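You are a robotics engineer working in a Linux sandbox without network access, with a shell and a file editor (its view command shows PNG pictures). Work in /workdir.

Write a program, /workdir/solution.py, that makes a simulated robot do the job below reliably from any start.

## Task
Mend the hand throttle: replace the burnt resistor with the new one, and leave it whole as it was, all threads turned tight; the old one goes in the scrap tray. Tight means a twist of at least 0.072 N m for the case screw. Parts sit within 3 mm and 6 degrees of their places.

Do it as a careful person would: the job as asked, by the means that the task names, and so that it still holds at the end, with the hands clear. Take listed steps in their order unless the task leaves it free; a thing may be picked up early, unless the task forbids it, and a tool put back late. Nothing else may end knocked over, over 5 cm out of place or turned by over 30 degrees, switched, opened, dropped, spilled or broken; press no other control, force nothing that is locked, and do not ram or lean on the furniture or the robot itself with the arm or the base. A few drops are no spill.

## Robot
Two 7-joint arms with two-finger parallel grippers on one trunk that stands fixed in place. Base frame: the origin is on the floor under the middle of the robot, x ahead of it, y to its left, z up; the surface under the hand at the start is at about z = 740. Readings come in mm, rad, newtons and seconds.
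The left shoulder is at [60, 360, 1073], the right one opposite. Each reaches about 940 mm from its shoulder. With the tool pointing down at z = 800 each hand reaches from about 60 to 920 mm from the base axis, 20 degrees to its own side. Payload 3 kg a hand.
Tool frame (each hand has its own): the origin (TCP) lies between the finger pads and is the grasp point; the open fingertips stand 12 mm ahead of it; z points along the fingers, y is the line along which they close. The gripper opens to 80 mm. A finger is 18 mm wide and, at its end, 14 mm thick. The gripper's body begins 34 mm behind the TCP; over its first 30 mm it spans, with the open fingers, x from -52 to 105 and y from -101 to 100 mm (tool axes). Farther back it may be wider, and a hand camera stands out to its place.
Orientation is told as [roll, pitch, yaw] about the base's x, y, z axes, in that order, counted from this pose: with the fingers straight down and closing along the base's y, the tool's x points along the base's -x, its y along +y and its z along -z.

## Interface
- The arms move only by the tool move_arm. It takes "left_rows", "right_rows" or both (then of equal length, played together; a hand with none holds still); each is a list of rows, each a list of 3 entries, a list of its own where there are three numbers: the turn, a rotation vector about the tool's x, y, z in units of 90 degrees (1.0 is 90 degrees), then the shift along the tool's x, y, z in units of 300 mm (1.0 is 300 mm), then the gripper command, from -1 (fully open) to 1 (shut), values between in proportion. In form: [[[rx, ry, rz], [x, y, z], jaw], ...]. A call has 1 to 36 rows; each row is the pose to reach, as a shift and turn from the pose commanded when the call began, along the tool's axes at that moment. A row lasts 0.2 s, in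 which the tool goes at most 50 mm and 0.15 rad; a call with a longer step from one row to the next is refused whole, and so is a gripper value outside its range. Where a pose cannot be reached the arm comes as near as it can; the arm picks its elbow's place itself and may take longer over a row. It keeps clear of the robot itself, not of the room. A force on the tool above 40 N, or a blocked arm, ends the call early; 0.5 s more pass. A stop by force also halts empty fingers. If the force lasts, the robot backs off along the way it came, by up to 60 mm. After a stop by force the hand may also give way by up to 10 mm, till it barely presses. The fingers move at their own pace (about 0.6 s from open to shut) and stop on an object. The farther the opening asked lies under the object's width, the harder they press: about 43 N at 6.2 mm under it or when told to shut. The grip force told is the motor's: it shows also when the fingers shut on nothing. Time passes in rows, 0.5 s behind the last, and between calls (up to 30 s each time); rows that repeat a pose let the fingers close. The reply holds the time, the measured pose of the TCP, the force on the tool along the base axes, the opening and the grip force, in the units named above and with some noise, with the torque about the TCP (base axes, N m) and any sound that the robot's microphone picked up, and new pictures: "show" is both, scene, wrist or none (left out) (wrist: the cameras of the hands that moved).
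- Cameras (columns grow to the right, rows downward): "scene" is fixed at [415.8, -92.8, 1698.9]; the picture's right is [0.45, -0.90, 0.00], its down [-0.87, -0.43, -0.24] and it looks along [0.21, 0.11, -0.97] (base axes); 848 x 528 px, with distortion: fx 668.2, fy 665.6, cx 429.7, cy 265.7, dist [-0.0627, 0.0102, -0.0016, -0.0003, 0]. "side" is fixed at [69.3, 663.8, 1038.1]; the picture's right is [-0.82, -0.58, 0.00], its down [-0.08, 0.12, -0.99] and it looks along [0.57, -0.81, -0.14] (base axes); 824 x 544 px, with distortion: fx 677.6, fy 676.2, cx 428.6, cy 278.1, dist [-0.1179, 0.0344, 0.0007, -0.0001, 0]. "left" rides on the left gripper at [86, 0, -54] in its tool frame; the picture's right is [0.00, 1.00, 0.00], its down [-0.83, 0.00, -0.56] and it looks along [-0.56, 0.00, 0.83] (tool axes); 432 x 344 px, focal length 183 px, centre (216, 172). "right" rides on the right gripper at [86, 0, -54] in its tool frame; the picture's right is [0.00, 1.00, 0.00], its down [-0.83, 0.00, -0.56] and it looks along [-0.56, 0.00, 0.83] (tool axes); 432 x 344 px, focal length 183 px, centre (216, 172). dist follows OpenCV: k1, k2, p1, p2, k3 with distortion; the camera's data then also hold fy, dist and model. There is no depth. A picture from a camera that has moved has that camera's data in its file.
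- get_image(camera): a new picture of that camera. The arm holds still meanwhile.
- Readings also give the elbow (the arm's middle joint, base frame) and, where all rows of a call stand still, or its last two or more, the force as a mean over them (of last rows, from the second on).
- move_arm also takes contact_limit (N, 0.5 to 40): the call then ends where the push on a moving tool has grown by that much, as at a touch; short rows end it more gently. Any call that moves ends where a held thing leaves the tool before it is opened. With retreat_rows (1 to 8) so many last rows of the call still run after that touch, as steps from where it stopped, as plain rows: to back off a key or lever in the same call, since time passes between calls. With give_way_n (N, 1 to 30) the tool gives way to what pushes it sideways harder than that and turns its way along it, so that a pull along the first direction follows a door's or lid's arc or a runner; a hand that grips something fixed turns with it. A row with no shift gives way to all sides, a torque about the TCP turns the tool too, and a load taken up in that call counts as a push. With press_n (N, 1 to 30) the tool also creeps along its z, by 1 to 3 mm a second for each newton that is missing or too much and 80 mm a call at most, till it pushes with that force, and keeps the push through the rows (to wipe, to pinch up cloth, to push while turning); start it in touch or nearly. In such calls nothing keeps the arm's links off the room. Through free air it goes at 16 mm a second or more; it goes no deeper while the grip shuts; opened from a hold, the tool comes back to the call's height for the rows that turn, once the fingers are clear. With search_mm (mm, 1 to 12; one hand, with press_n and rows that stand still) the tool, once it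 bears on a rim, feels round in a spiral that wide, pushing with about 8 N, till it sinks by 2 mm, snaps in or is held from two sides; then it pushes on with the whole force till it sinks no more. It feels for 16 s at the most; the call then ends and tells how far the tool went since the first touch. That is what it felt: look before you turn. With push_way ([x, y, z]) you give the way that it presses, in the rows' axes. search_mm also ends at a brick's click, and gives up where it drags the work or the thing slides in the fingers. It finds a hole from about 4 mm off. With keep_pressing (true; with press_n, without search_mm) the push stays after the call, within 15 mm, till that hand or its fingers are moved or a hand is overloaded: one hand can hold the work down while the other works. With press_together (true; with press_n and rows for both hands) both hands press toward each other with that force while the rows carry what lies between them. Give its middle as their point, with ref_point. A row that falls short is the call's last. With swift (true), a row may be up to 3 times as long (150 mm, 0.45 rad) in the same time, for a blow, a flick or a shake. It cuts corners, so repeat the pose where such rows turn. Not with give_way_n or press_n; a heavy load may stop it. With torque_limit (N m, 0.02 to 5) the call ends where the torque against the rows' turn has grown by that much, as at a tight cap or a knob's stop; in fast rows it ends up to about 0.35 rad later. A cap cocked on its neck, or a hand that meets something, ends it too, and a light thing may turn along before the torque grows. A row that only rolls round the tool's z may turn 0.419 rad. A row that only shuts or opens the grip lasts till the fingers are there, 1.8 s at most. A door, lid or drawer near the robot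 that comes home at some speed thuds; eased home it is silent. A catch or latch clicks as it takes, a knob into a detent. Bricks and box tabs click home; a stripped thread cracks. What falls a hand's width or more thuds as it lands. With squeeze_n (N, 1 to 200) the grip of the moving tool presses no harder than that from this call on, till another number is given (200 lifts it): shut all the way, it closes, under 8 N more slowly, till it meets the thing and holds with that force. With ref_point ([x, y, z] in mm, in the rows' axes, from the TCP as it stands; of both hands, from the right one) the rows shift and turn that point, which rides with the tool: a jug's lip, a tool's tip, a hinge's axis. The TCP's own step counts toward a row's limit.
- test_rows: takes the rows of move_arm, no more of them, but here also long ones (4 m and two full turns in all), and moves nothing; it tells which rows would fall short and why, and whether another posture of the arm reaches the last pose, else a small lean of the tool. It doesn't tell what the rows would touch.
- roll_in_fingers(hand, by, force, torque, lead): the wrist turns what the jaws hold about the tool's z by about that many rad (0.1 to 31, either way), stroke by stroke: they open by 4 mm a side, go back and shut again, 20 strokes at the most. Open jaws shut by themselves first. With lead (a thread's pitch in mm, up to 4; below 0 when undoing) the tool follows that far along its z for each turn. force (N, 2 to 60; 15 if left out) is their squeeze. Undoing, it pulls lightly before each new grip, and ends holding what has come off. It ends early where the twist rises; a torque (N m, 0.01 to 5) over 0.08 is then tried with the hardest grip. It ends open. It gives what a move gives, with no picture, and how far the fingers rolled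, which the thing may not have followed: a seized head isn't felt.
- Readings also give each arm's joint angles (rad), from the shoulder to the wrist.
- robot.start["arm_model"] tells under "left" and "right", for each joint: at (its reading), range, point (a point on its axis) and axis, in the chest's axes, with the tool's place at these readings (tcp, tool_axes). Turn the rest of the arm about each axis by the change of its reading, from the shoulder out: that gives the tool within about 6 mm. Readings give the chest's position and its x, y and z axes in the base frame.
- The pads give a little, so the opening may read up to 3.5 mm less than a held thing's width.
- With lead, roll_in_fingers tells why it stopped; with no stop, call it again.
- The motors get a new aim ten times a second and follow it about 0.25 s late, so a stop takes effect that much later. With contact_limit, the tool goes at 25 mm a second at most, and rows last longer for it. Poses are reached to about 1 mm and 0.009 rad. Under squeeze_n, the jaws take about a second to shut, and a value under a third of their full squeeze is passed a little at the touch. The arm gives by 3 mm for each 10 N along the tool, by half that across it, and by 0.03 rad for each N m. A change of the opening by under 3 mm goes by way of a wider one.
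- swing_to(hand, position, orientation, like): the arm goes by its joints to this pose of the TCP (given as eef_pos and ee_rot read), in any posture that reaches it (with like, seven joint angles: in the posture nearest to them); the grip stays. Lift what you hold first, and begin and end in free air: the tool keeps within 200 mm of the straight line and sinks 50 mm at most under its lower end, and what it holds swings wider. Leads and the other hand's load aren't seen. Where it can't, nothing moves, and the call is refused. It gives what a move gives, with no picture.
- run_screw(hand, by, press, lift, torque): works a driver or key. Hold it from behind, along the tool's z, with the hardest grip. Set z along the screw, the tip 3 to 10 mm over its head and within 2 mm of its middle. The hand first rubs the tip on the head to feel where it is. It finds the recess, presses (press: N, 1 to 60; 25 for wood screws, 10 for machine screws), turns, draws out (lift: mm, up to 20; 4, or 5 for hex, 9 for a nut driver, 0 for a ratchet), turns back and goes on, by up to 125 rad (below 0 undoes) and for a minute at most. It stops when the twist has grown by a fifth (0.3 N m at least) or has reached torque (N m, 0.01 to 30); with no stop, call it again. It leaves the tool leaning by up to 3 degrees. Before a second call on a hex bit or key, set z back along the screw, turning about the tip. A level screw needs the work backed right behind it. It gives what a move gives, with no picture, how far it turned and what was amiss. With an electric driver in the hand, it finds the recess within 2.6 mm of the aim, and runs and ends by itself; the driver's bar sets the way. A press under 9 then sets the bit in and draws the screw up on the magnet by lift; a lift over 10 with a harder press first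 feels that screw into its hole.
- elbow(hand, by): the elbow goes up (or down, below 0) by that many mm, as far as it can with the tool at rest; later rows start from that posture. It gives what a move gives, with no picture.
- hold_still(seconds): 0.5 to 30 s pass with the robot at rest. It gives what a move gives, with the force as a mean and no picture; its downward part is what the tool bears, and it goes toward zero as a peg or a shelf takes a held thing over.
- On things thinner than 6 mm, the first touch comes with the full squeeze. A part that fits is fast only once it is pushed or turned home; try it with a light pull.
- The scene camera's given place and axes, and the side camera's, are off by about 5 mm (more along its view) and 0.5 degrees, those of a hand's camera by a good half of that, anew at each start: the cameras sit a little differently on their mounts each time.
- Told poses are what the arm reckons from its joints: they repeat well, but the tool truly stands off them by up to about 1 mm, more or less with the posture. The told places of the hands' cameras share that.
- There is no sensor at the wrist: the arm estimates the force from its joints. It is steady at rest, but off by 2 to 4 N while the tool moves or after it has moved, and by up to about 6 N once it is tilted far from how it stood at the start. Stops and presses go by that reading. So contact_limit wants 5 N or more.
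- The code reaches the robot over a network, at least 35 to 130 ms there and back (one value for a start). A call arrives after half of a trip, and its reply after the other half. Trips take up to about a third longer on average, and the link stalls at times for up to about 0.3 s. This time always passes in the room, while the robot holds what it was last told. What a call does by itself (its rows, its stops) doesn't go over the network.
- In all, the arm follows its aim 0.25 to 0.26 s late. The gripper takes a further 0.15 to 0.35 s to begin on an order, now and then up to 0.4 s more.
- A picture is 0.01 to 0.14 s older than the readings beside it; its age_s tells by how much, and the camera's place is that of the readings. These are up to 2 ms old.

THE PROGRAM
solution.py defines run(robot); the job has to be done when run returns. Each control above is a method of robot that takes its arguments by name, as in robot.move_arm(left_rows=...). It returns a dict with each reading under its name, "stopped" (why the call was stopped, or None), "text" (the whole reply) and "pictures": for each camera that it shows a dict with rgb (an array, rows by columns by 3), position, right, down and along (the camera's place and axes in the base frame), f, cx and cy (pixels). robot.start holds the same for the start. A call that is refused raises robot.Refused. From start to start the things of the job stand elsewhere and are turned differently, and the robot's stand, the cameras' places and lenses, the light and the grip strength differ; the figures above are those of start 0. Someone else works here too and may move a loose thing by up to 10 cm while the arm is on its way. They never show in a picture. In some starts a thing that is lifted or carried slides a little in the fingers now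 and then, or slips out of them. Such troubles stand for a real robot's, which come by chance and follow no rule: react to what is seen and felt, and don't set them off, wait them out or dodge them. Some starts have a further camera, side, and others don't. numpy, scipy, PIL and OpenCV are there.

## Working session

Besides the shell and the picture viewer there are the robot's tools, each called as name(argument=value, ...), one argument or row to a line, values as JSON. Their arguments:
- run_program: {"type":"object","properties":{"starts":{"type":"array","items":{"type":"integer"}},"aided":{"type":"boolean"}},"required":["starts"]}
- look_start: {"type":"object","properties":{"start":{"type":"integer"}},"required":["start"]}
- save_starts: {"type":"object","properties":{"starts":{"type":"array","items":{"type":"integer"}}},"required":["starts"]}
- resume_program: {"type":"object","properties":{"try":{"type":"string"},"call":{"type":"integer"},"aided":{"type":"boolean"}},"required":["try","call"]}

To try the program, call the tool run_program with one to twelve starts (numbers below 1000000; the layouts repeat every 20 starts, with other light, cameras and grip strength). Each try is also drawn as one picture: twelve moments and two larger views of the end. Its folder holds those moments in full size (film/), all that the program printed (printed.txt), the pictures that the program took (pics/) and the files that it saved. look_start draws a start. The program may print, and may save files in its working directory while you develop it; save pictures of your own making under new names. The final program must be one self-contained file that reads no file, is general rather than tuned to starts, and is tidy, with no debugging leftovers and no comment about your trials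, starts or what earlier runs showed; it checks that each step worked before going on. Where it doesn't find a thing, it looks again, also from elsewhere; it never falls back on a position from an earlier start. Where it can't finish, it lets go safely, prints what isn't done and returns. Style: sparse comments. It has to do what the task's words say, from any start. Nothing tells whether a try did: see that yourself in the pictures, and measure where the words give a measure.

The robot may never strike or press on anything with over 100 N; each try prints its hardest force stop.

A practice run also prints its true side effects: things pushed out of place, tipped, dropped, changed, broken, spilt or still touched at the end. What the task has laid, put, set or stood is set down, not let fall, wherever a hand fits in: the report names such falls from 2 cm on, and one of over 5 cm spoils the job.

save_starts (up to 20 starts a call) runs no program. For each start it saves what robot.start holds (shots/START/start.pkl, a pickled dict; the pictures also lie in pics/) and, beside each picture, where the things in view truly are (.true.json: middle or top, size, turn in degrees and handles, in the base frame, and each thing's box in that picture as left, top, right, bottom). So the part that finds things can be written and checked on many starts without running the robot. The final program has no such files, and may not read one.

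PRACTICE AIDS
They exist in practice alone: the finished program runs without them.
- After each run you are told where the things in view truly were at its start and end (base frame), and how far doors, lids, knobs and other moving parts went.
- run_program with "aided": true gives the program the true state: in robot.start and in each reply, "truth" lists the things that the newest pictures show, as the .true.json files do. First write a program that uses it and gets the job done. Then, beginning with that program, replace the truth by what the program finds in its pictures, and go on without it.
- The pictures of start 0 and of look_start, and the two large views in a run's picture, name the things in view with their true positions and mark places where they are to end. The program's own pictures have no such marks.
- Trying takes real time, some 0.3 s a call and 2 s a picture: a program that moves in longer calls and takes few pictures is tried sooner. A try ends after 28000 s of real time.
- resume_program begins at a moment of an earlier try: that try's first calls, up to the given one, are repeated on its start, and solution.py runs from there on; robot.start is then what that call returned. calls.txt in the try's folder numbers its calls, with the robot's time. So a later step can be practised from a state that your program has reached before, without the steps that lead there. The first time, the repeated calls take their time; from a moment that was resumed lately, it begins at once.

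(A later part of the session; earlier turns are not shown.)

```bash
cd /workdir && cat src/s4_arm.py src/s5_job.py
```

```text
class Arm:
    """One arm with its camera. Heights count from the board as this arm has felt it."""

    def __init__(self, robot, readings, side):
        self.robot, self.readings, self.side = robot, readings, side
        self.sign = 1 if side == "left" else -1
        self.model = robot.start["arm_model"][side]
        self.floor = BOARD_TOP
        self.trim = np.zeros(6)
        self.aim = self.pose
        self.jaw = 1 - min(self.opening, 80) / 40
        self.load = self.held = None
        self.width = 0.0

    def read(self, name):
        return self.readings[f"{self.side}_{name}"]

    @property
    def opening(self):
        return self.read("opening")

    @property
    def pose(self):
        rotation = Rotation.from_euler("xyz", self.read("ee_rot")).as_matrix()
        return Pose(self.read("eef_pos"), rotation @ FINGERS_DOWN).raised(-self.floor)

    @property
    def shoulder(self):
        chest = Pose(self.readings["chest position"], np.transpose(self.readings["chest axes"]))
        return chest(self.model["point"][0]) - self.floor * UP

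    def bearing(self, tool):
        return np.degrees(np.arctan2(*(tool.p - self.shoulder)[1::-1]))

    def winding(self, tool):
        """How far a tool pose turns the last joint from the middle of its range, in degrees."""
        return wrap(attitude(tool)[2] - self.bearing(tool) + self.sign * 52)

    def spare(self, tool):
        """By how many mm a tool pose is within reach."""
        axis = tool.R[:, 2]
        to_flange = tool.p - 207 * axis - self.shoulder
        along = to_flange @ axis
        return 719 - np.hypot(along, length(to_flange - along * axis) - 88)

    def reaches(self, tool):
        return self.spare(tool) > 8 and abs(self.winding(tool)) < 140

    def within_reach(self, tool):
        """The pose drawn toward the shoulder as far as needed."""
        inward = (self.shoulder - tool.p) * (1, 1, 0)
        return tool.shifted(inward / length(inward) * 1.1 * max(0.0, 20 - self.spare(tool)))

    def roll_room(self):
        """How far the tool can still roll backward (below 0) and forward, in rad."""
        low, high = self.model["range"][6]
        angle = self.read("joint angles")[6]
        return sorted((self.sign * (angle - high + 0.15), self.sign * (angle - low - 0.15)))

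    def call(self, name, **arguments):
        reply = getattr(self.robot, name)(**arguments)
        self.readings.update(reply)
        return reply["stopped"]

    def tool(self, name, **arguments):
        """Runs one of the robot's own routines with this hand."""
        stopped = self.call(name, hand=self.side, **arguments)
        self.aim = self.pose
        return stopped

    def play(self, rows, **options):
        """Plays rows of (turn in rad, shift in mm, jaw) and keeps track of the commanded pose."""
        scaled = [[(np.array(spin) * 2 / np.pi).tolist(), (np.array(shift) / 300).tolist(), float(jaw)]
                  for spin, shift, jaw in rows]
        stopped = self.call("move_arm", **{f"{self.side}_rows": scaled}, **options)
        spin, shift, self.jaw = rows[-1]
        end = self.aim * Pose(shift, turn(np.degrees(spin)))
        if not stopped:
            self.aim = end
        elif "row's line" in stopped:
            way = (end.p - self.aim.p) / max(length(shift), 1e-6)
            self.aim = self.aim.shifted(way * ((self.pose.p - self.aim.p) @ way))
        else:
            self.aim = self.pose
        if self.load and not self.holds():
            raise Miss(f"the {self.load.name} slipped out of the fingers")
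        return stopped

    def holds(self):
        return self.load is not None and self.opening > self.width - 3.5

    def move(self, *poses, pace=45, **options):
        """Goes through the poses in straight lines. Returns why it was stopped, if it was."""
        here = np.concatenate([self.aim.p, attitude(self.aim)])
        wound = self.bearing(self.aim) + self.sign * np.degrees(self.read("joint angles")[6])
        here[5] = wound + wrap(here[5] - wound)
        path = [here]
        for pose in poses:
            there = np.concatenate([pose.p, attitude(pose)])
            if abs(wrap(there[5] - path[-1][5])) < 20:
                there[5] = path[-1][5] + wrap(there[5] - path[-1][5])
            else:
                there[5] = self.bearing(pose) - self.sign * 52 + self.winding(pose)
            change = there - path[-1]
            steps = int(max(length(change[:3]) / pace, length(change[3:]) / 8)) + 1
            path += list(path[-1] + np.outer(np.arange(1, steps + 1) / steps, change))
        while len(path) > 1:
            count = sum(np.cumprod([abs(state[5] - path[0][5]) < 165 for state in path[1:37]]))
            steps = [self.aim.inverse * downward(state[:3], state[5], state[3:5]) for state in path[1:count + 1]]
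            stopped = self.play([(Rotation.from_matrix(step.R).as_rotvec(), step.p, self.jaw) for step in steps], **options)
            if stopped:
                return stopped
            path = path[count:]
        return None

    def go(self, *poses, pace=45):
        """A move through free air, which has to arrive."""
        stopped = self.move(*poses, pace=pace)
        miss = self.aim.inverse * self.pose
        share = 1.0 if length(miss.p) > 3 else 0.15
        self.aim = self.aim.nudged(share * np.concatenate([miss.p, Rotation.from_matrix(miss.R).as_rotvec(degrees=True)]))
        if stopped:
            raise Miss(f"the {self.side} arm was stopped: {stopped}")

    def travel(self, target, height=60, pace=45):
        """Up, across at no less than the height, and down."""
        start = self.aim
        if not self.load and length((target.p - start.p)[:2]) > 260:
            height = max(height, 130)
        height = max(height, start.p[2], target.p[2])
        corners = [pose.raised(height - pose.p[2]) for pose in (start, target) if pose.p[2] < height - 1]
        self.go(*corners, target, pace=pace)

    def park(self):
        place = downward(self.shoulder * (1, 1, 0) + (360, self.sign * 40, 250))
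        if length(place.p - self.aim.p) > 20:
            self.travel(place, 150)

    def feel(self, target, expected=0.0):
        """Goes slowly to the target or a touch. Returns how far short of the target the tool is.

        A stop earlier than expected counts only if it comes twice at the same place.
        """
        way = (target.p - self.aim.p) / max(length(target.p - self.aim.p), 1e-6)
        short = np.inf
        for _ in range(5):
            before = short
            stopped = self.move(target, pace=2.2, contact_limit=6)
            short = (target.p - self.pose.p) @ way
            if not stopped or short < expected or before - short < 0.6:
                break
        return short

    def steer(self, target):
        """The target, set off against the sideways error that the arm shows at present."""
        return target.shifted(((self.aim.p - self.pose.p) * (1, 1, 0)).clip(-1, 1))

    def touch(self, target, doubt=3.0):
        """The height by which the fingertips meet something above (+) or below (-) the target."""
        self.go(target.raised(doubt + 2))
        short = self.feel(target.raised(-doubt - 3), expected=doubt + 4)
        return short - doubt - 3

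    def grip(self, opening, **options):
        self.play([((0, 0, 0), (0, 0, 0), 1 - opening / 40)], **options)

    def open_on_the_way(self, opening):
        self.jaw = 1 - opening / 40

    def roll(self, angle):
        steps = int(abs(angle) / 0.41) + 1
        return self.play([((0, 0, angle * k / steps), (0, 0, 0), self.jaw) for k in range(1, steps + 1)])

    def stroke(self, angle, sink, squeeze, back=True):
        """Shuts on a screw head, rolls and sinks with it, lets go and rolls back."""
        steps, loose = int(abs(angle) / 0.415) + 1, self.jaw
        rows = [((0, 0, angle * k / steps), (0, 0, sink * k / steps), 1) for k in (*range(steps + 1), steps)]
        rows += [((0, 0, angle * k / steps), (0, 0, sink), loose) for k in range(steps, -1 if back else steps - 1, -1)]
        return self.play(rows, squeeze_n=squeeze)

    def pinch(self, tool, width, margin=MARGIN):
        """Comes down on either side of a thing and shuts on it."""
        axis, self.width = tool.R[:, 2], width
        self.open_on_the_way(width + margin)
        self.travel(tool.shifted(-30 * axis), 55)
        self.go(tool.shifted(-15 * axis))
        if self.feel(self.steer(tool)) > 2.5:
            raise Miss("the fingers met something on their way down")
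        self.grip(0, squeeze_n=200)
        if abs(self.opening - width) > 1.5 + 0.08 * width:
            raise Miss("the fingers did not close on what they should")
        self.width = self.opening

    def let_go(self, rise=25):
        """Opens a little and draws back along the fingers."""
        self.load = None
        if self.jaw == 1:
            self.grip(max(self.opening, self.width) + MARGIN)
        self.go(self.aim.shifted(-rise * self.aim.R[:, 2]), pace=10)

    def look(self):
        picture = self.robot.get_image(camera=self.side)["pictures"][self.side]
        return View(picture, self.floor, self.trim, self.pose, self.opening)

    def look_at(self, point, yaw=0.0, height=70, ahead=25, aside=0):
        """Takes a picture of a point from above, with the fingers out of its way."""
        self.open_on_the_way(80)
        tool = downward((point[0], point[1], height), yaw) * Pose((-ahead, aside, 0))
        self.travel(self.within_reach(tool))
        return self.look()


class Bench:
    """The two arms, and what they have seen of the things on the board."""

    def __init__(self, robot):
        self.robot = robot
        readings = dict(robot.start)
        self.arms = self.left, self.right = Arm(robot, readings, "left"), Arm(robot, readings, "right")
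        self.case = None
        self.seen = {}
        self.views = []

    def use(self, arm):
        (self.right if arm is self.left else self.left).park()
        return arm

    def find_throttle(self):
        arm = self.use(self.left)
        pictures = self.robot.start["pictures"]
        views = [View(pictures[name], BOARD_TOP) for name in ("left", "right", "scene") if name in pictures]
        for lookout in (None, (560, 150), (700, 0), (420, 0), (560, -150)):
            if lookout:
                views = [arm.look_at(lookout, height=300, ahead=0)]
            places = [place for view in views for place in spot(view, THROTTLE, (600, 0), 450, count=1)]
            for pose, _ in sorted(places, key=lambda place: -place[1]):
                view = arm.look_at(pose(THROTTLE.middle), height=150)
                for pose, _ in spot(view, THROTTLE, pose.p, 150, count=1):
                    pose, match = fit([view], THROTTLE.pieces, pose, (15, 15, 15, 0, 0, 15), (10, 6, 3, 2))
                    if match > 0.6:
                        self.case = pose
                        return
        raise Trouble("the throttle was not found")

    def calibrate(self, arm):
        """Feels the height of the cover, then works out the camera's mounting from views all round."""
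        self.use(arm)
        arm.open_on_the_way(0)
        target = self.case * downward((-12, -30, COVER_TOP + TIP))
        arm.travel(target.raised(20))
        rise = arm.touch(target, doubt=8)
        if abs(rise) > 9:
            raise Trouble("the throttle was not felt where it was seen")
        rise += self.case.p[2]
        arm.floor += rise
        arm.aim = arm.aim.raised(-rise)
        self.case = self.case.raised(-self.case.p[2])
        arm.go(arm.aim.raised(20))
        for _ in range(3):
            views = [arm.look_at(self.case(THROTTLE.middle), self.case.yaw + arm.sign * yaw, height, ahead, arm.sign * aside)
                     for yaw, height, ahead, aside in CALIBRATION_VIEWS]
            pose, match = fit(views, THROTTLE.pieces, self.case, (15, 15, 0, 0, 0, 15), (10, 6, 3, 2, 2), arm.trim)
            if match > 0.7:
                self.case = pose
                return
            arm.trim[:] = 0
            self.find_case(arm, THROTTLE)
        raise Trouble(f"the {arm.side} camera could not be set up")

    def see_case(self, arm, part, height=85, yaw=-10):
        """Measures where the open or closed case lies now. Returns whether it was recognised."""
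        view = arm.look_at(self.case(THROTTLE.middle), self.case.yaw + yaw, height)
        pose, match = fit([view], part.pieces, self.case, reach=(8, 4, 2))
        if match < 0.5:
            places = [place for place, _ in spot(view, part, self.case.p, 130, count=2)]
            for place in sorted(places, key=lambda place: length(place.p - self.case.p))[:1]:
                pose, match = fit([view], part.pieces, place, reach=(8, 4, 2))
                match -= 0.1
        if match >= 0.5:
            self.case = pose
        return match >= 0.5

    def find_case(self, arm, part):
        for height, yaw in ((85, -10), (110, -50 * arm.sign), (200, 0)):
            if self.see_case(arm, part, height, yaw):
                return
        raise Trouble(f"the {part.name} was not found")

    def overview(self, arm, side):
        return arm.look_at(self.case((10, side, 0)), self.case.yaw, 200, ahead=30)

    def guesses(self, part):
        """Rough places of a part: where it was last, then from one lookout after another."""
        if part in self.seen:
            yield self.seen[part]
        lookouts = [(self.right, -150), (self.left, 130), (self.right, -300), (self.left, 280), (self.left, 0)]
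        for arm, side in lookouts:
            view = self.overview(self.use(arm), side)
            for pose, score in spot(view, part, self.case((0, side, 0)), 330, count=2):
                if score > 0.55:
                    yield pose

    def over_case(self, point, margin=0.0):
        return inside(OUTLINE, self.case.inverse([point]), margin)[0]

    def explain(self, views, part, guess):
        """The best fit near a guess, with the benefit of the doubt for lying flat or in its own place."""
        fits = [fit(views, part.pieces, guess, part.slack)]
        pose = fits[0][0]
        if not self.over_case(pose(part.middle)):
            flat, match = fit(views, part.pieces, part.flat(pose), (8, 8, 0, 0, 0, 8))
            fits.append((flat, match + 0.1))
        elif part.home:
            home = self.case * part.home
            homely, match = fit(views, part.pieces, home, (1.5, 1.5, 1, 0, 0, 15 if part is TRIGGER else 2), (4, 2))
            if length(homely.p - home.p) < 2.5:
                fits.append((level(home.p, homely.yaw), match + 0.2))
        return best(fits)

    def measure(self, arm, part, guess):
        """The pose of a part at or near the guess and how well it matches, from two pictures close by."""
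        if part is COVER and length((guess.p - self.case.p)[:2]) < 50:
            self.see_case(arm, THROTTLE)
        elif part.home and arm.spare(downward(self.case.p)) > -80:
            self.find_case(arm, CASE)
        for _ in range(3):
            self.views = [arm.look_at(guess(part.middle), self.case.yaw - 10 - extra * arm.sign, part.viewing_height, ahead=15)
                          for extra in (90, 0)]
            pose, match = self.explain(self.views, part, guess)
            if match < 0.8:
                roughs = [rough for height in part.heights for rough, _ in spot(self.views[1], part, guess.p, 150, part.rest + height, 2)]
                pose, match = best([(pose, match)] + [self.explain(self.views, part, rough) for rough in roughs])
            if match < 0.45 or length((pose.p - guess.p)[:2]) < 30:
                break
            guess = pose
        return pose, match

    def arms_for(self, tool):
        """The arms that reach a tool pose, the left one first unless it has to stretch."""
        arms = sorted(self.arms, key=lambda arm: -min(arm.spare(tool), 25))
        return arms[:1] + [arm for arm in arms[1:] if arm.spare(tool) > 15]

    def locate(self, part, liked):
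        """Finds a part, if possible with one of the liked arms. Returns the arm that saw it and its pose."""
        known, doubtful = [self.seen[part]] if part in self.seen else [], []
        for guess in chain(self.guesses(part), doubtful):
            able = self.arms_for(downward(guess(part.middle) + TIP * UP))
            arm = self.use(next((arm for arm in liked if arm in able), able[0]))
            pose, match = self.measure(arm, part, guess)
            expected = any(length((pose.p - other.p)[:2]) < 12 for other in known + doubtful)
            if match > (0.5 if expected else 0.75):
                self.seen[part] = pose
                return arm, pose
            if match > 0.5 and len(doubtful) < 4:
                doubtful.append(pose)
        raise Trouble(f"the {part.name} was not found")

    def clutter(self, part, pose):
        """Points on top of whatever stands near a part that has just been measured."""
        points = ground(pose.p, 66, 3)
        swollen = np.vstack([pose(part.corners) + step for step in product((-1.5, 1.5), repeat=3)])
        points = points[bare_board(self.views, points, swollen) == 0]
        points = points[~inside(OUTLINE, self.case.inverse(points), 3)]
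        return np.vstack([points + 20 * UP, self.case(CASE_TOPS)])

    def free_place(self, arm, part, pose, held, arms):
        """The nearest place with room for the part and the fingers, which the arms all reach."""
        side = float(np.clip(self.case.inverse(pose.p)[1] + 100 * arm.sign, -150, 150))
        views = [self.overview(arm, side), arm.look_at(self.case((30, side / 2, 0)), self.case.yaw - 60 * arm.sign, 150)]
        room = clearance(views, self.case.p, 400)
        fingers = [grip.tool(prism(rectangle(-9, 9, -grip.width / 2 - 20, grip.width / 2 + 20), 0)) for grip in part.grips]
        hull = cv2.convexHull(np.vstack([part.corners, *fingers])[:, :2].astype(np.float32))[:, 0]
        shape = ground((0, 0), 100, 8).reshape(-1, 3)
        shape = np.vstack([shape[inside(hull, shape)], prism(hull, 0)])
        places = ground(self.case.p, 320, 10).reshape(-1, 3) + part.rest * UP
        options = []
        for extra in (0, -30, 30, -60, 60):
            turned = level((0, 0, 0), pose.yaw + extra)
            gap = room(places[:, None] + turned(shape)).min(1)
            cost = np.linalg.norm(places - pose.p, axis=1) + abs(extra) + 8 * np.maximum(0, 25 - gap)
            options += [(cost[k], turned.shifted(places[k])) for k in np.flatnonzero(gap > 6)]
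        for _, place in sorted(options, key=lambda option: option[0]):
            tool = place * held.inverse
            ahead, aside, _ = self.case.inverse(tool.p)
            if ahead < 60 and aside < 150 and arm.reaches(tool) and all(each.spare(downward(tool.p)) > 40 for each in arms):
                return place
        raise Trouble(f"there is no room to lay the {part.name} down")
```

```bash
cd /workdir && cat src/s6_parts.py src/s7_screws.py
```

```text
class Handling(Bench):
    """Picking parts up and putting them where they belong."""

    def __init__(self, robot):
        super().__init__(robot)
        self.refuge = None

    def grips(self, arm, part, pose, grips, clutter=None):
        """The ways in which an arm can hold a part at a pose, each with a cost for awkwardness."""
        if part.period == 180:
            pose = Pose(pose.p, turn((0, 0, pose.yaw)) @ turn((0, -np.degrees(np.arcsin(pose.R[2, 0])), 0)))
        options = []
        for (rank, grip), flip, pitch in product(enumerate(grips), (0, 180), (0, -8, 8, -16, 16, -24, 24)):
            for roll in (0, -13, 13) if grip in BY_THE_SIDES else (0,):
                middle = (0, 0, TIP - 3 * (part is not COVER) - 7 * (part is COVER))
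                tool = pose * grip.tool * level(middle, flip) * Pose(R=turn((roll, pitch, 0))) * Pose(np.negative(middle))
                reach = (grip.width + MARGIN) / 2 + 14
                tool = tool.raised(max(0.0, 1.2 - tool(prism(rectangle(-9, 9, -reach, reach), TIP))[:, 2].min()))
                palm = tool(PALM)
                if palm[:, 2].min() < 25 or arm.spare(tool) < 2 or abs(arm.winding(tool)) > 145:
                    continue
                cost = 3 * rank + flip / 30 + abs(pitch) + abs(roll) / 2 + 2 * max(0, 12 - arm.spare(tool))
                cost += 0.3 * max(0, self.case.inverse(palm)[:, 0].max() - 185) + 0.5 * max(0, abs(arm.winding(tool)) - 115)
                if clutter is not None:
                    x, y, z = tool.inverse(clutter).T
                    gap = np.max([abs(x) - 9, abs(y) - reach, grip.width / 2 - abs(y), 3 * (z - TIP)], 0).min()
                    cost += 12 * max(0, 3 - gap)
                options.append((cost, Grip(tool, grip.width, grip.fitting)))
        return options

    def choose_grip(self, arm, part, pose, failed):
        options = self.grips(arm, part, pose, part.grips, self.clutter(part, pose) if part.period == 180 else None)
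        if not options:
            raise Trouble(f"the {part.name} is out of reach")

        def cost(option):
            offsets = [option[1].tool.inverse * tool for tool in failed]
            repeats = sum(length(offset.p) < 6 and abs(wrap(offset.yaw, 180)) < 30 for offset in offsets)
            return option[0] + 25 * repeats + 20 * (part is NEW and not option[1].fitting)

        return min(options, key=cost)[1]

    def pick(self, arm, part, pose, grip):
        """Grips a part and lifts it to the carrying height."""
        arm.pinch(grip.tool, grip.width)
        arm.load, arm.held = part, grip.tool.inverse * pose
        arm.held.p[[0, 2]] += (arm.pose.inverse * grip.tool).p[[0, 2]]
        arm.go(arm.aim.raised(max(CARRY - pose(part.corners)[:, 2].min(), 10)), pace=7)

    def has_slid(self, arm, view):
        """Whether the part is seen to have slid in the fingers; if so, its hold is measured anew."""
        model = [(arm.held(corners), colour) for corners, colour in arm.load.pieces]
        _, unmoved = fit([view], model, view.tool, (1.5, 1, 1.5, 0, 1.5, 1), (2,))
        if unmoved > 0.75:
            return False
        pose, match = best(fit([view], model, view.tool.nudged((0, 0, 0, 0, pitch, 0)), (8, 1, 8, 1, 12, 2)) for pitch in (0, -12, 12))
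        held = view.tool.inverse * pose * arm.held
        moved = np.linalg.norm(held(arm.load.corners) - arm.held(arm.load.corners), axis=1).max()
        if match < max(0.6, unmoved + 0.2) or moved < 3:
            return False
        arm.held = held
        return True

    def carry(self, arm, place):
        """Takes the held part to above a place. Returns the view from there."""
        tool = place * arm.held.inverse
        arm.travel(tool.raised(max(CARRY - place(arm.load.corners)[:, 2].min(), 10)), 0, pace=30)
        return arm.look()

    def lower(self, arm, place, stages=(8,), press=0.0, doubt=2.0):
        """Lowers the held part to the place. Returns whether it got there."""
        tool = place * arm.held.inverse
        for height in stages:
            if arm.feel(arm.steer(tool.raised(height))) > 2:
                return False
            if arm.load is TRIGGER and self.has_slid(arm, arm.look()):
                return False
        short = arm.feel(arm.steer(tool.raised(-press)), expected=press + 1.5)
        if short > 0.7:
            arm.move(arm.aim.raised(arm.pose.p[2] - arm.aim.p[2]))
        return short < press + doubt

    def set_down(self, arm, place, **how):
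        if self.has_slid(arm, self.carry(arm, place)):
            self.carry(arm, place)
        if not self.lower(arm, place, **how):
            raise Miss(f"the {arm.load.name} did not go all the way down")
        self.release(arm)

    def release(self, arm):
        if arm.load:
            self.seen[arm.load] = arm.pose * arm.held
        arm.let_go()

    def recover(self, arm):
        """Empties the hand after a miss."""
        try:
            if arm.holds():
                self.set_down(arm, self.refuge, stages=(), press=3, doubt=30)
                return
        except Miss:
            pass
        self.release(arm)

    def at_home(self, part, pose):
        offset = (self.case * part.home).inverse * pose
        slope = np.degrees(np.arcsin(abs(pose.R[2, 0]))) if part.period == 180 else offset.lean
        return length(offset.p) < 3.5 and slope < 6 and abs(wrap(offset.yaw, part.period)) < 20

    def sits(self, arm, part, pose):
        """Whether a part is seen in its place, and is felt to be all the way down."""
        if not self.at_home(part, pose):
            return False
        for point, opening in part.probes:
            pitch = 0 if arm.spare(downward(self.case(point))) > 10 else -8
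            target = downward(self.case(point), self.case.yaw, (0, pitch)) * Pose(-TIP * UP)
            arm.open_on_the_way(opening)
            arm.travel(target.raised(14), 55)
            rise = arm.touch(target, doubt=6)
            arm.go(target.raised(20))
            if abs(rise) > 1.5:
                return False
        return True

    def bring(self, part, arms, arrived, deliver=None, lifted=None):
        """Moves a part until it has arrived: by deliver with one of the arms, or else onto the board."""
        failed = []
        for _ in range(8):
            arm, pose = self.locate(part, arms)
            if arrived(arm, pose):
                return
            if self.at_home(part, pose):
                pose = self.case * part.home
            grip = self.choose_grip(arm, part, pose, failed)
            direct = deliver and arm in arms and (part is BURNT or grip.fitting and part.lies_on_board(pose))
            stays = direct and part.lies_on_board(pose)
            self.refuge = pose if stays else self.free_place(arm, part, pose, grip.tool.inverse * pose, arms[:1])
            try:
                failed.append(grip.tool)
                self.pick(arm, part, pose, grip)
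                failed.pop()
                if lifted and not lifted(arm, pose):
                    continue
                if direct:
                    deliver(arm)
                else:
                    self.set_down(arm, self.refuge, press=1.5, doubt=4)
            except Miss:
                self.recover(arm)
        raise Trouble(f"the {part.name} would not go where it belongs")

    def home_arms(self, part):
        return self.arms_for(self.case * part.home * part.grips[0].tool)

    def put_back(self, part, **how):
        self.bring(part, self.home_arms(part), lambda arm, pose: self.sits(arm, part, pose),
                   lambda arm: self.set_down(arm, self.case * part.home, **how))

    def set_trigger(self, shell):
        """Turns the trigger on its pin to its rest, by shutting the fingers on its blade there."""
        arm = self.use(self.home_arms(TRIGGER)[0])
        self.find_case(arm, shell)
        for angle in (0, -8, 0, 8, 0):
            try:
                arm.pinch(self.case * PIVOT * level((0, 0, 0), angle) * BLADE_PINCH, TRIGGER.grips[0].width, 13)
                done = angle == 0
            except Miss:
                done = False
            arm.let_go()
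            if done:
                return
        raise Trouble("the trigger could not be set straight")

    def take_trigger_out(self):
        self.set_trigger(CASE)
        self.seen[TRIGGER] = self.case * PIVOT
        self.bring(TRIGGER, self.home_arms(TRIGGER), lambda arm, pose: TRIGGER.lies_on_board(pose))

    def scrap_burnt(self):
        arms = [self.right, self.left]

        def arrived(arm, pose):
            tray, match = fit(self.views, TRAY.pieces, self.seen[TRAY], TRAY.slack)
            return match > 0.5 and bool(np.all(abs(tray.inverse(pose.p)) < (47, 35, 16)))

        def deliver(arm):
            for _ in range(3):
                tray = self.seen[TRAY]
                place = downward(tray.p, attitude(arm.aim)[2]) * arm.held
                place = level(tray((0, 0, TRAY_FLOOR + BURNT.rest)), place.yaw)
                if not arm.reaches(place * arm.held.inverse):
                    break
                view = self.carry(arm, place)
                view.hide([view.tool(arm.held(BURNT.corners))])
                guesses = [tray] + [pose for pose, _ in spot(view, TRAY, tray.p, 170, count=1)]
                pose, match = best(fit([view], TRAY.pieces, guess, TRAY.slack, (10, 5, 2)) for guess in guesses)
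                if match < 0.5:
                    break
                self.seen[TRAY] = pose
                if length(pose.p - tray.p) < 6:
                    if self.lower(arm, place, press=3, doubt=4):
                        return self.release(arm)
                    break
            self.recover(arm)
            find_tray()

        def find_tray():
            _, tray = self.locate(TRAY, [self.right, self.left])
            arms[:] = sorted(self.arms_for(downward(tray.p + 20 * UP)), key=lambda arm: arm.sign)

        find_tray()
        self.seen[BURNT] = self.case * SEAT
        self.bring(BURNT, arms, arrived, deliver)

    def fit_new(self):
        def deliver(arm):
            seat = self.case * SEAT
            seat = seat.raised(STOP_TOP + 0.3 - (seat * BY_THE_ENDS.tool)((0, 0, TIP))[2])
            options = self.grips(arm, NEW, seat, [BY_THE_ENDS])
            if not options:
                raise Miss("the cradle is out of reach")
            tool = min(options, key=lambda option: option[0])[1].tool
            self.has_slid(arm, self.carry(arm, Pose(seat.p, tool.R @ arm.held.R)))
            for shift in (0, 1.3, -1.3):
                place = Pose(seat((shift, 0, 0)), tool.R @ arm.held.R)
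                self.carry(arm, place)
                if self.lower(arm, place, (9,), 0, 3.2):
                    return self.release(arm)
            raise Miss("the new resistor did not go between its stops")

        self.bring(NEW, self.home_arms(NEW), lambda arm, pose: self.sits(arm, NEW, pose), deliver)


class Job(Handling):
    """The screws, and the order of the work."""

    def over_screw(self, arm, place, rise):
        """The tool's pose with the fingertips that high above the cover on either side of a screw."""
        return downward(self.case((*place, COVER_TOP + TIP + rise)), attitude(arm.aim)[2])

    def screw_arm(self, place):
        return self.use(self.arms_for(downward(self.case((*place, COVER_TOP + TIP))))[0])

    def feel_cover(self, arm, place):
        """The cover's height beside a screw, against its nominal height."""
        self.find_case(arm, THROTTLE)
        arm.open_on_the_way(15)
        arm.travel(self.over_screw(arm, place, 14), 55)
        return arm.touch(self.over_screw(arm, place, 0))

    def head_rise(self, arm, place, base):
        """How far a screw's head stands above its seated height, by touch."""
        arm.go(self.over_screw(arm, place, 14))
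        arm.grip(0)
        rise = arm.touch(self.over_screw(arm, place, HEAD_TOP - COVER_TOP + 2.5), doubt=4) + 2.5
        arm.go(self.over_screw(arm, place, 14))
        return rise - base

    def straddle(self, arm, place, height):
        arm.grip(15)
        target = self.over_screw(arm, place, height + 1.3)
        arm.go(target.raised(6))
        arm.go(arm.steer(target), pace=4)

    def spin(self, arm, place, base, rise, goal):
        """Turns a screw with the fingers from one height of its head to another."""
        way = np.sign(rise - goal)
        arm.roll(arm.roll_room()[int(way < 0)])
        self.straddle(arm, place, base + rise)
        left_over = abs(rise - goal) / PITCH * 2 * np.pi
        while left_over > 0.3:
            angle = min(left_over, abs(arm.roll_room()[int(way > 0)]))
            left_over -= angle
            sunk = rise - np.clip(rise - way * angle / (2 * np.pi) * PITCH, 0, THREAD)
            rise -= sunk
            if arm.stroke(way * angle, sunk, 200 if way < 0 else 34, back=left_over > 0.3):
                break
        arm.grip(15)
        arm.go(arm.aim.raised(10))

    def turn_screw(self, place, goal, done):
        """Spins a screw until its head is felt at a height that will do. Returns the arm and the cover's height."""
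        arm = self.screw_arm(place)
        for _ in range(4):
            base = self.feel_cover(arm, place)
            self.spin(arm, place, base, float(np.clip(self.head_rise(arm, place, base), 0, THREAD)), goal)
            if done(self.head_rise(arm, place, base)):
                return arm, base
        raise Trouble("a screw would not turn in its thread")

    def undo_screws(self):
        for place in SCREWS:
            self.turn_screw(place, THREAD + 0.8, lambda rise: rise > THREAD - 0.9)

    def take_cover_off(self):
        tries = []

        def arrived(arm, pose):
            if tries and self.at_home(COVER, pose):
                self.undo_screws()
                self.use(arm)
            tries.append(pose)
            return COVER.lies_on_board(pose)

        def lifted(arm, pose):
            """Puts the cover down again if the case hangs from it."""
            if len(tries) > 3 or not self.at_home(COVER, pose):
                return True
            view, cover = arm.look(), arm.pose * arm.held
            view.hide([cover(corners) for corners, _ in COVER.pieces])
            stayed, hangs = (fit([view], CASE.pieces, self.case.raised(rise), (2, 2, 0, 0, 0, 1), (3, 2))[1]
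                             for rise in (0, cover.p[2] - THREAD))
            if hangs > stayed:
                self.lower(arm, pose, (), 1)
                self.release(arm)
            return hangs <= stayed

        self.seen[COVER] = self.case
        self.bring(COVER, self.home_arms(COVER), arrived, lifted=lifted)

    def tighten_by_hand(self, place):
        """Runs a screw in. Returns whether the fingers were strong enough to bring it up to its twist."""
        arm, base = self.turn_screw(place, -0.4, lambda rise: rise < 0.7)
        arm.roll(arm.roll_room()[0] + 1.0)
        self.straddle(arm, place, base)
        stopped = arm.tool("roll_in_fingers", by=6.0, force=60, lead=0.01, torque=TWIST)
        arm.jaw = 1 - arm.opening / 40
        arm.go(downward(arm.aim.p + 14 * UP, attitude(arm.aim)[2]))
        return "torque asked" in (stopped or "")

    def find_driver(self, arm):
        for side in (280, 200, 380, 100):
            for guess, _ in spot(self.overview(arm, side), DRIVER, self.case((0, side, 0)), 180, count=2):
                views = [arm.look_at(guess.p, self.case.yaw + yaw, 150, ahead=25) for yaw in (-90, 0)]
                handle = DRIVER_GRIP.tool.p
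                model = [(corners - handle, colour) for corners, colour in DRIVER.pieces]
                pose, match = fit(views, model, level(guess.p + handle), (20, 20, 0, 4, 4, 0), (12, 6, 3, 3))
                if match > 0.4:
                    return pose * Pose(-handle)
        raise Trouble("the screwdriver was not found")

    def find_tip(self, arm, view):
        """Measures where the tip of the held screwdriver is."""
        tip = view.tool * arm.held
        fits = [fit([view], DRIVER_TIP, tip.nudged((x, 0, 0, 0, 0, 0)), (12, 8, 0, 0, 0, 0), (6, 3, 2)) for x in (0, -6, 6)]
        pose, match = best(fits)
        if match > 0.5:
            point = view.tool.inverse(pose.p)
            axis = np.cross(UP, point / length(point))
            arm.held = Pose(point, turn(np.degrees(axis)) @ FINGERS_DOWN)

    def hover(self, arm, point, height):
        """Holds the tool upright with the screwdriver's tip above a point. Returns the view from there."""
        tool = downward((0, 0, 0), self.case.yaw)
        arm.travel(tool.shifted(point + height * UP - tool(arm.held.p)), 0, pace=30)
        return arm.look()

    def tighten_with_driver(self, arm, place):
        head = self.case((*place, HEAD_TOP))
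        for _ in range(3):
            self.find_tip(arm, self.hover(arm, self.case((place[0] - 20, 70, 0)), 50))
            self.hover(arm, head, 17)
            self.hover(arm, head, 6)
            stopped = arm.tool("run_screw", by=3.0, press=10, lift=4, torque=TWIST + 0.01)
            arm.go(arm.aim.raised(15))
            if "torque" in (stopped or ""):
                return
        raise Trouble("a screw could not be brought up to its twist")

    def return_driver(self, arm, hole):
        for _ in range(3):
            view = self.hover(arm, hole, BLOCK_TOP + 25)
            self.find_tip(arm, view)
            pose, match = fit([view], BLOCK_HOLE, level(hole), (8, 8, 0, 0, 0, 0), (8, 4, 2))
            place = level(pose.p if match > 0.6 else hole, (arm.aim * arm.held).yaw)
            arm.go((place * arm.held.inverse).raised(BLOCK_TOP + 8))
            if self.lower(arm, place, (BLOCK_TOP + 3, BLOCK_TOP - 10), 0, 5):
                arm.width += 12
                return arm.let_go(45)
        raise Trouble("the screwdriver would not go back into its block")

    def tighten_screws(self):
        slack = [place for place in SCREWS if not self.tighten_by_hand(place)]
        if not slack:
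            return
        arm = self.use(self.left)
        self.find_case(arm, THROTTLE)
        driver = self.find_driver(arm)
        hole = driver((0, 0, BLOCK_TOP / 2)) * (1, 1, 0)
        tool = downward(driver(DRIVER_GRIP.tool.p), self.case.yaw)
        arm.open_on_the_way(60)
        arm.travel(tool.raised(45))
        arm.pinch(tool, DRIVER_GRIP.width, 28)
        arm.load, arm.held = DRIVER, arm.pose.inverse * driver
        arm.go(arm.aim.raised(BLOCK_TOP + 25), pace=7)
        view = arm.look()
        self.find_tip(arm, view)
        try:
            for place in slack:
                self.tighten_with_driver(arm, place)
        finally:
            if arm.holds():
                self.return_driver(arm, hole)

    def get_ready(self):
        self.find_throttle()
        self.calibrate(self.right)
        self.calibrate(self.left)

    def steps(self):
        return [("find the throttle", self.get_ready),
                ("undo the screws", self.undo_screws),
                ("take the cover off", self.take_cover_off),
                ("take the trigger out", self.take_trigger_out),
                ("scrap the burnt resistor", self.scrap_burnt),
                ("fit the new resistor", self.fit_new),
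                ("put the trigger back", lambda: self.put_back(TRIGGER, stages=(22, 13))),
                ("put the cover back", lambda: self.put_back(COVER, stages=(15, 6), press=2)),
                ("tighten the screws", self.tighten_screws),
                ("set the trigger straight", lambda: self.set_trigger(THROTTLE))]

    def clear_hands(self):
        for arm in self.arms:
            with suppress(Trouble, self.robot.Refused):
                if arm.load:
                    self.recover(arm)
                arm.park()


def run(robot):
    job = Job(robot)
    steps = job.steps()
    try:
        while steps:
            steps[0][1]()
            steps.pop(0)
    except (Trouble, robot.Refused) as trouble:
        print(f"Stopped because {trouble}. Not done: {', '.join(name for name, _ in steps)}.")
    job.clear_hands()
```

```bash
cd /workdir && cat dev/tail.py dev/build.sh dev/lg.sh dev/f.sh dev/vt.py dev/sub.py dev/mo.py dev/t17.py; ls runs/019_start0 | head -80
```

```text
# ---- development logging (not part of the final program) ----
import pickle as _pickle, sys as _sys, traceback as _tb
np.set_printoptions(precision=2, suppress=True, linewidth=200)
_LOG = open("log.txt", "w"); _S = {"n": 0, "truth": [], "views": [], "t": 0}
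def _log(*a):
    print(*a, file=_LOG, flush=True)
def _fmt(P):
    a = Rotation.from_matrix(P.R).as_euler("xyz", degrees=True)
    return "%s r%.1f p%.1f y%.2f" % (P.p, a[0], a[1], a[2])
def _who(n=2, k=3):
    f = _sys._getframe(n); out = []
    while f and len(out) < k:
        if not f.f_code.co_name.startswith(("_", "<")): out.append(f.f_code.co_name)
        f = f.f_back
    return "<".join(out)
class _Robot:
    def __init__(s, r): s._r = r; s.start = r.start; s.Refused = r.Refused
    def __getattr__(s, name):
        def _f(**kw):
            r = getattr(s._r, name)(**kw); _S["n"] += 1
            if r.get("truth") is not None and name == "get_image": _S["truth"] = r["truth"]
            if name == "get_image": return r
            side = kw.get("hand") or ("left" if "left_rows" in kw else "right")
            ex = [l[:330] for l in r["text"].split("\n") if not l.startswith(("clock", "left_", "right_", "chest", "left joints", "right joints"))]
            _S["t"] = r["clock"]
            _log("#%d %.1f %s %s p%s rot%s F%s op%.1f gf%.0f q7 %.2f %s" % (_S["n"], r["clock"], side[0], _who(2, 5), np.array(r[side + "_eef_pos"]) - (0, 0, 746), np.degrees(r[side + "_ee_rot"]).round(1), np.array(r[side + "_force"]), r[side + "_opening"], r[side + "_grip_force"], r[side + "_joint angles"][6], ex or ""))
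            return r
        return _f
_look = Arm.look
def _look2(self):
    v = _look(self); v.n = _S["n"]; v.truth = _S["truth"]
    _S["views"].append(dict(n=v.n, side=self.side, floor=self.floor, trim=self.trim.copy(), p=v.tool.p, R=v.tool.R, op=self.opening, truth=v.truth, who=_who(2, 4), cam={k: x for k, x in v.picture.items() if k != "rgb"}))
    cv2.imwrite("v%03d.png" % v.n, v.picture["rgb"][:, :, ::-1]); _pickle.dump(_S["views"], open("views.pkl", "wb"))
    _log("VIEW %d %s" % (v.n, _who(2, 4)), "; ".join("%s %s y%s t%s" % (t["name"].split()[-1] if "resistor" not in t["name"] else t["name"].split()[0], [int(c) for c in t["centre"]], int(t["yaw"]), t.get("tilt")) for t in v.truth if "centre" in t and not any(w in t["name"] for w in ("leaflet", "board"))))
    return v
Arm.look = _look2
_fit = fit
def fit(views, model, pose, *a, **k):
    P, m = _fit(views, model, pose, *a, **k)
    name = [p.name for p in globals().values() if isinstance(p, Part) and p.pieces is model]
    d = pose.inverse * P
    _log("  FIT", _who(2, 2), name, [getattr(v, "n", 0) for v in views], _fmt(P), "m%.2f" % m, "delta", _fmt(d), k.get("trim", ""))
    return P, m
_spot = spot
def spot(views, part, *a, **k):
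    r = _spot(views, part, *a, **k)
    _log("  SPOT", _who(2, 2), part.name, [(p.p[:2].round().tolist(), round(p.yaw), round(s, 2)) for p, s in r])
    return r
def _wrap(cls, name):
    f = getattr(cls, name)
    def _g(self, *a, **k):
        try:
            r = f(self, *a, **k)
        except Trouble as e:
            _log("  TROUBLE", name, e); raise
        _log("  =", name, *[x.name for x in a if isinstance(x, Part)], "%.2f" % r if isinstance(r, float) else _fmt(r) if isinstance(r, Pose) else r if isinstance(r, (bool, np.bool_, str)) else "%s %s w%.0f" % (r.tool.p, attitude(r.tool).round(), r.width) if isinstance(r, Grip) else "%s m%.2f" % (_fmt(r[0]), r[1]) if isinstance(r, tuple) and isinstance(r[0], Pose) else "", "t=%.0f #%d" % (_S["t"], _S["n"]))
        return r
    setattr(cls, name, _g)
for _n in ("feel", "touch", "pinch"): _wrap(Arm, _n)
for _c in Job.__mro__[:-1]:
  for _n, _f in list(vars(_c).items()):
    if callable(_f) and not _n.startswith("_") and _n not in ("use", "guesses", "arms_for", "home_arms", "screw_arm", "over_screw", "over_case", "overview", "at_home", "locate", "carry", "straddle", "grips", "clutter", "explain", "steps", "hover", "release", "find_case") and not _n.endswith("_grips"): _wrap(_c, _n)
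_run = run
def run(robot):
    try:
        _run(_Robot(robot))
    except Exception:
        _log(_tb.format_exc()); print(_tb.format_exc()[-400:])
#!/bin/bash
# build.sh [extra dev files...] ; "final" builds the clean program
cd /workdir
if [ "$1" = final ]; then cat src/s[0-9]_*.py > solution.py; else cat src/s[0-9]_*.py $(for f in "$@"; do echo dev/$f; done) dev/tail.py > solution.py; fi
python3 -m py_compile solution.py && wc -l solution.py
#!/bin/bash
# lg.sh run_dir [grep pattern] : compact log
sed 's/call<play<//; s/move<//; s/<work//; s/ rot\[/ r[/; s/stopped in row \([0-9]*\) ([a-z]* hand): /S\1 /; s/the force on the tool changed by as much as was asked.*/contact/; s/; the commanded.*//; s/\[ */[/g; s/ *\]/]/g; s/  */ /g; s/ t0//g' /workdir/runs/$1/log.txt
#!/bin/bash
# f.sh run from-pattern keep-names n : log from a pattern on, with only the named things in the truth
/workdir/dev/lg.sh $1 | awk -v p="$2" '$0~p{f=1} f' | python3 -c "
import sys,re
keep='$3'.split(',')
for l in sys.stdin:
    l=l.rstrip()
    if l.startswith('VIEW'):
        h=l.split(' ',3); l=' '.join(h[:2])+' '+h[2][:24]+' '+'; '.join(t for t in (h[3] if len(h)>3 else '').split('; ') if t.split(' ')[0] in keep)
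    l=re.sub(r'<(run|bring|locate|take_off|put_back|fit_new)','',l); l=re.sub(r' q7 \S+','',l); l=l.replace(' r0.0 p0.0','')
    print(l[:${5:-190}])" | head -${4:-60}
import pickle, sys, glob, os
ns={}
for f in sorted(glob.glob('/workdir/src/s[0-9]_*.py')):
    exec(compile(open(f).read(), f, 'exec'), globals())
np.set_printoptions(precision=2, suppress=True, linewidth=160)
def load(f): return pickle.load(open(f,'rb'))
def oldview(f, trim):
    d=load('/workdir/runs/'+f+'.pkl'); v=View(d['pic'],0,trim,Pose(d['p'],d['R']),float(d['op'])); v.d=d; v.tool=Pose(d['p'],d['R']); return v
def draw(v, items=(), sc=2, box=None, layer=None):
    im=np.ascontiguousarray(v.picture['rgb'][:,:,::-1]) if layer is None else cv2.cvtColor((v.colour(layer)*255).astype(np.uint8),cv2.COLOR_GRAY2BGR)
    im=cv2.resize(im,None,fx=sc,fy=sc,interpolation=cv2.INTER_CUBIC)
    cs,_=cv2.findContours(cv2.resize((v.clear>0.5).astype(np.uint8),None,fx=sc,fy=sc,interpolation=0),cv2.RETR_LIST,cv2.CHAIN_APPROX_NONE); cv2.drawContours(im,cs,-1,(255,128,0),1)
    allp=[]
    for model,pose in items:
        for pts,px,n,c in silhouette(v,model,pose):
            o,w=find_edges(v,px,n,c,2); allp.append(px)
            for a,b,k in zip(px,px+o[:,None]*n,w):
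                cv2.circle(im,tuple(((a+.5)*sc-.5).round().astype(int)),1 if sc>2 else 0,(255,0,255),-1)
                if k>.3: cv2.circle(im,tuple(((b+.5)*sc-.5).round().astype(int)),0,(0,255,255),-1)
    if box=='auto' and allp:
        c=(np.vstack(allp).min(0)+np.vstack(allp).max(0))/2*sc; c=np.clip(c,200,np.array(im.shape[1::-1])-200).astype(int)
        im=im[c[1]-200:c[1]+200,c[0]-200:c[0]+200]
    return np.ascontiguousarray(im)
def tile(ims,cols,out='/workdir/m0.png',labels=None):
    h=max(i.shape[0] for i in ims); w=max(i.shape[1] for i in ims)
    ims=[cv2.copyMakeBorder(i,0,h-i.shape[0],0,w-i.shape[1],0) for i in ims]
    for i,l in zip(ims,labels or []): cv2.putText(i,str(l),(4,16),0,0.5,(0,0,255),2)
    while len(ims)%cols: ims.append(np.zeros_like(ims[0]))
    cv2.imwrite(out,np.vstack([np.hstack(ims[i:i+cols]) for i in range(0,len(ims),cols)]))
def hull_dist(px_corners, q):
    h=px_corners[cv2.convexHull(px_corners.astype(np.float32),returnPoints=False)[:,0]]
    e=np.roll(h,-1,0)-h; n=e[:,::-1]*(1,-1)/(np.linalg.norm(e,axis=1)[:,None]+1e-9); n*=np.sign(np.sum(n*(h-h.mean(0))))
    return (q@n.T-np.sum(h*n,1)).max(1)
def refine(build, x0, sig, iters=(4,3,2,2)):
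    """build(x)-> list of (view, model, pose, trim)"""
    x0=np.array(x0,float); x=x0.copy(); sig=np.array(sig,float)
    for r in iters:
        E=[]
        for j,(v,model,pose,trim) in enumerate(build(x)):
            if trim is not None: v.trim=trim
            for k in range(len(model)):
                mk=[(c,col if i==k else None) for i,(c,col) in enumerate(model)]
                for pts,px,n,c in silhouette(v,mk,pose):
                    o,w=find_edges(v,px,n,c,r); E.append((j,k,px+o[:,None]*n,w))
        def f(x):
            B=build(x)
            return np.concatenate([np.arcsinh(2*hull_dist(B[j][0].project(B[j][2](B[j][1][k][0]),B[j][3]),q))*w for j,k,q,w in E]+[(x-x0)/sig])
        s=least_squares(f,x,loss='soft_l1',max_nfev=15,diff_step=None); x=s.x
    print('cost',s.cost/len(s.fun))
    return x
def rectv(v,P,x0,x1,y0,y1,z,s=10,grid=5):
    X,Y=np.meshgrid(np.arange(x0,x1,1/s),np.arange(y0,y1,1/s),indexing='ij')
    uv=v.project(P(np.stack([X,Y,np.full_like(X,z)],-1))).astype(np.float32)
    im=cv2.remap(np.ascontiguousarray(v.picture['rgb'][:,:,::-1]),uv[...,0],uv[...,1],cv2.INTER_CUBIC)
    if grid:
        for x in range(int(np.ceil(x0/grid))*grid,int(x1),grid):
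            cv2.putText(im,str(x),(0,int((x-x0)*s)+4),0,0.35,(0,255,255),1)
            for y in range(int(np.ceil(y0/grid))*grid,int(y1),grid): cv2.circle(im,(int(round((y-y0)*s)),int(round((x-x0)*s))),1,(255,0,255),-1)
        for y in range(int(np.ceil(y0/grid))*grid,int(y1),grid): cv2.putText(im,str(y),(int((y-y0)*s)-8,10),0,0.35,(0,255,255),1)
    return im
_VC={}
def getv(run,n):
    if run not in _VC: _VC[run]=load(f'/workdir/runs/{run}/views.pkl')
    d=[x for x in _VC[run] if x['n']==n][0]
    pic=dict(d['cam'],rgb=cv2.imread(f'/workdir/runs/{run}/v{n:03d}.png')[:,:,::-1])
    v=View(pic,d['floor'],d['trim'].copy(),Pose(d['p'],d['R']),d['op']); v.truth={t['name']:t for t in d['truth']}; v.d=d; v.n=n; return v
def views_of(run,who=''):
    if run not in _VC: _VC[run]=load(f'/workdir/runs/{run}/views.pkl')
    return [x['n'] for x in _VC[run] if who in x['who']]
def crop(v,items,half=45,sc=5,layer=None):
    im=draw(v,items,sc,None,layer); model,pose=items[0]
    c=v.project(pose(np.vstack([p for p,_ in model]))); c=((c.min(0)+c.max(0))/2*sc).astype(int); h=half*sc
    im=cv2.copyMakeBorder(im,h,h,h,h,0); c=c.clip(0,np.array(im.shape[1::-1])-2*h); return im[c[1]:c[1]+2*h,c[0]:c[0]+2*h].copy()
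def fm(P): return "%s y%.1f lean%.1f"%(P.p,P.yaw,P.lean)
def sub(f,*pairs):
    f='/workdir/src/'+f; s=open(f).read()
    for a,b in pairs:
        assert a in s,(f,a)
        s=s.replace(a,b)
    open(f,'w').write(s)
import sys, cv2, numpy as np
# usage: mo.py out scale cols files...
out, sc, cols = sys.argv[1], float(sys.argv[2]), int(sys.argv[3])
ims=[]
for f in sys.argv[4:]:
    crop=None
    if ':' in f:
        f,c=f.split(':'); crop=[int(v) for v in c.split(',')]
    im=cv2.imread(f)
    if crop: im=im[crop[1]:crop[3],crop[0]:crop[2]]
    im=cv2.resize(im,None,fx=sc,fy=sc,interpolation=cv2.INTER_CUBIC if sc>1 else cv2.INTER_AREA)
    cv2.putText(im,f.split('/')[-1][:-4],(5,18),0,0.6,(0,0,255),2); ims.append(im)
h=max(i.shape[0] for i in ims); w=max(i.shape[1] for i in ims)
ims=[cv2.copyMakeBorder(i,0,h-i.shape[0],0,w-i.shape[1],0) for i in ims]
while len(ims)%cols: ims.append(np.zeros_like(ims[0]))
cv2.imwrite(out,np.vstack([np.hstack(ims[i:i+cols]) for i in range(0,len(ims),cols)]))
exec(open('/workdir/dev/vt.py').read())
import types,time
st=load('/workdir/shots/0/start.pkl')
class R:
    start=st; Refused=Exception
j=Job(R()); run='018_start0'
j.case=level((541.2,75.6,0),0)
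def show(g): print('  grip',j.case.inverse(g.tool.p),attitude(g.tool).round(),g.width)
for part,ns,guess,arm in [(COVER,(89,91),j.case,j.left),(TRIGGER,(119,121),j.case*PIVOT,j.left),(TRIGGER,(145,147),level((491,116,0),-2),j.left),(BURNT,(157,159),j.case*SEAT,j.right),(BURNT,(183,185),level((597,-165,10),90),j.right),(NEW,(193,195),level((652,-21,6.5),52),j.left),(NEW,(216,218),j.case*SEAT,j.left),(TRAY,(152,154),level((595,-167,0),143),j.right)]:
    t=time.time(); j.views=[getv(run,n) for n in ns]; P,m=j.explain(j.views,part,guess); print(part.name,fm(P),round(m,2),part.lies_on_board(P),part.home and j.at_home(part,P))
    if part.grips: show(j.choose_grip(arm,part,P,[]))
    print('  %.2fs'%(time.time()-t))
trim=np.array([0.4,-0.85,-2.3,-0.2,-0.12,-0.08])
def ov(f):
    d=load('/workdir/runs/'+f+'.pkl'); T=Pose(d['p'],d['R']).raised(-746); return View(d['pic'],746,trim,T,float(d['op']))
a7,a8,b2=ov('002_start0/a7'),ov('002_start0/a8'),ov('003_start0/b2')
g=spot(a8,DRIVER,j.case((0,280,0)),180,count=2); print([(fm(p),s) for p,s in g])
h=DRIVER_GRIP.tool.p; model=[(c-h,k) for c,k in DRIVER.pieces]
P,m=fit([a7,a8],model,level(g[0][0].p+h),(20,20,0,4,4,0),(12,6,3,3)); D=P*Pose(-h); print(fm(P),m,fm(D))
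j.left.held=Pose((0,0,74.5),FINGERS_DOWN); j.find_tip(j.left,b2); print(j.left.held.p, j.left.held.R[:,2])
H,m=fit([b2],BLOCK_HOLE,level((557,368,0)),(8,8,0,0,0,0),(8,4,2)); print(fm(H),m)
tile([crop(a8,[(model,P)],50,4),crop(a7,[(model,P)],50,4),crop(b2,[(DRIVER_TIP,b2.tool*j.left.held),(BLOCK_HOLE,H)],33,6)],3)
calls.txt
film
film.png
log.txt
pics
printed.txt
solution.py
v003.png
v012.png
v014.png
v016.png
v018.png
v026.png
v028.png
v030.png
v032.png
v034.png
v067.png
v100.png
v102.png
v104.png
v106.png
v108.png
v114.png
v116.png
v123.png
v125.png
v127.png
v129.png
v137.png
v139.png
v141.png
v143.png
v145.png
v152.png
v154.png
v162.png
v164.png
v166.png
v169.png
v171.png
v173.png
v175.png
v177.png
v179.png
v181.png
v183.png
v190.png
v197.png
v199.png
v201.png
v203.png
v205.png
v207.png
v209.png
v211.png
v213.png
v215.png
v218.png
v220.png
v222.png
v224.png
v227.png
v229.png
v231.png
v233.png
v235.png
v237.png
v239.png
v241.png
v243.png
v245.png
v247.png
v249.png
v252.png
v254.png
v256.png
v258.png
v260.png
v262.png
```

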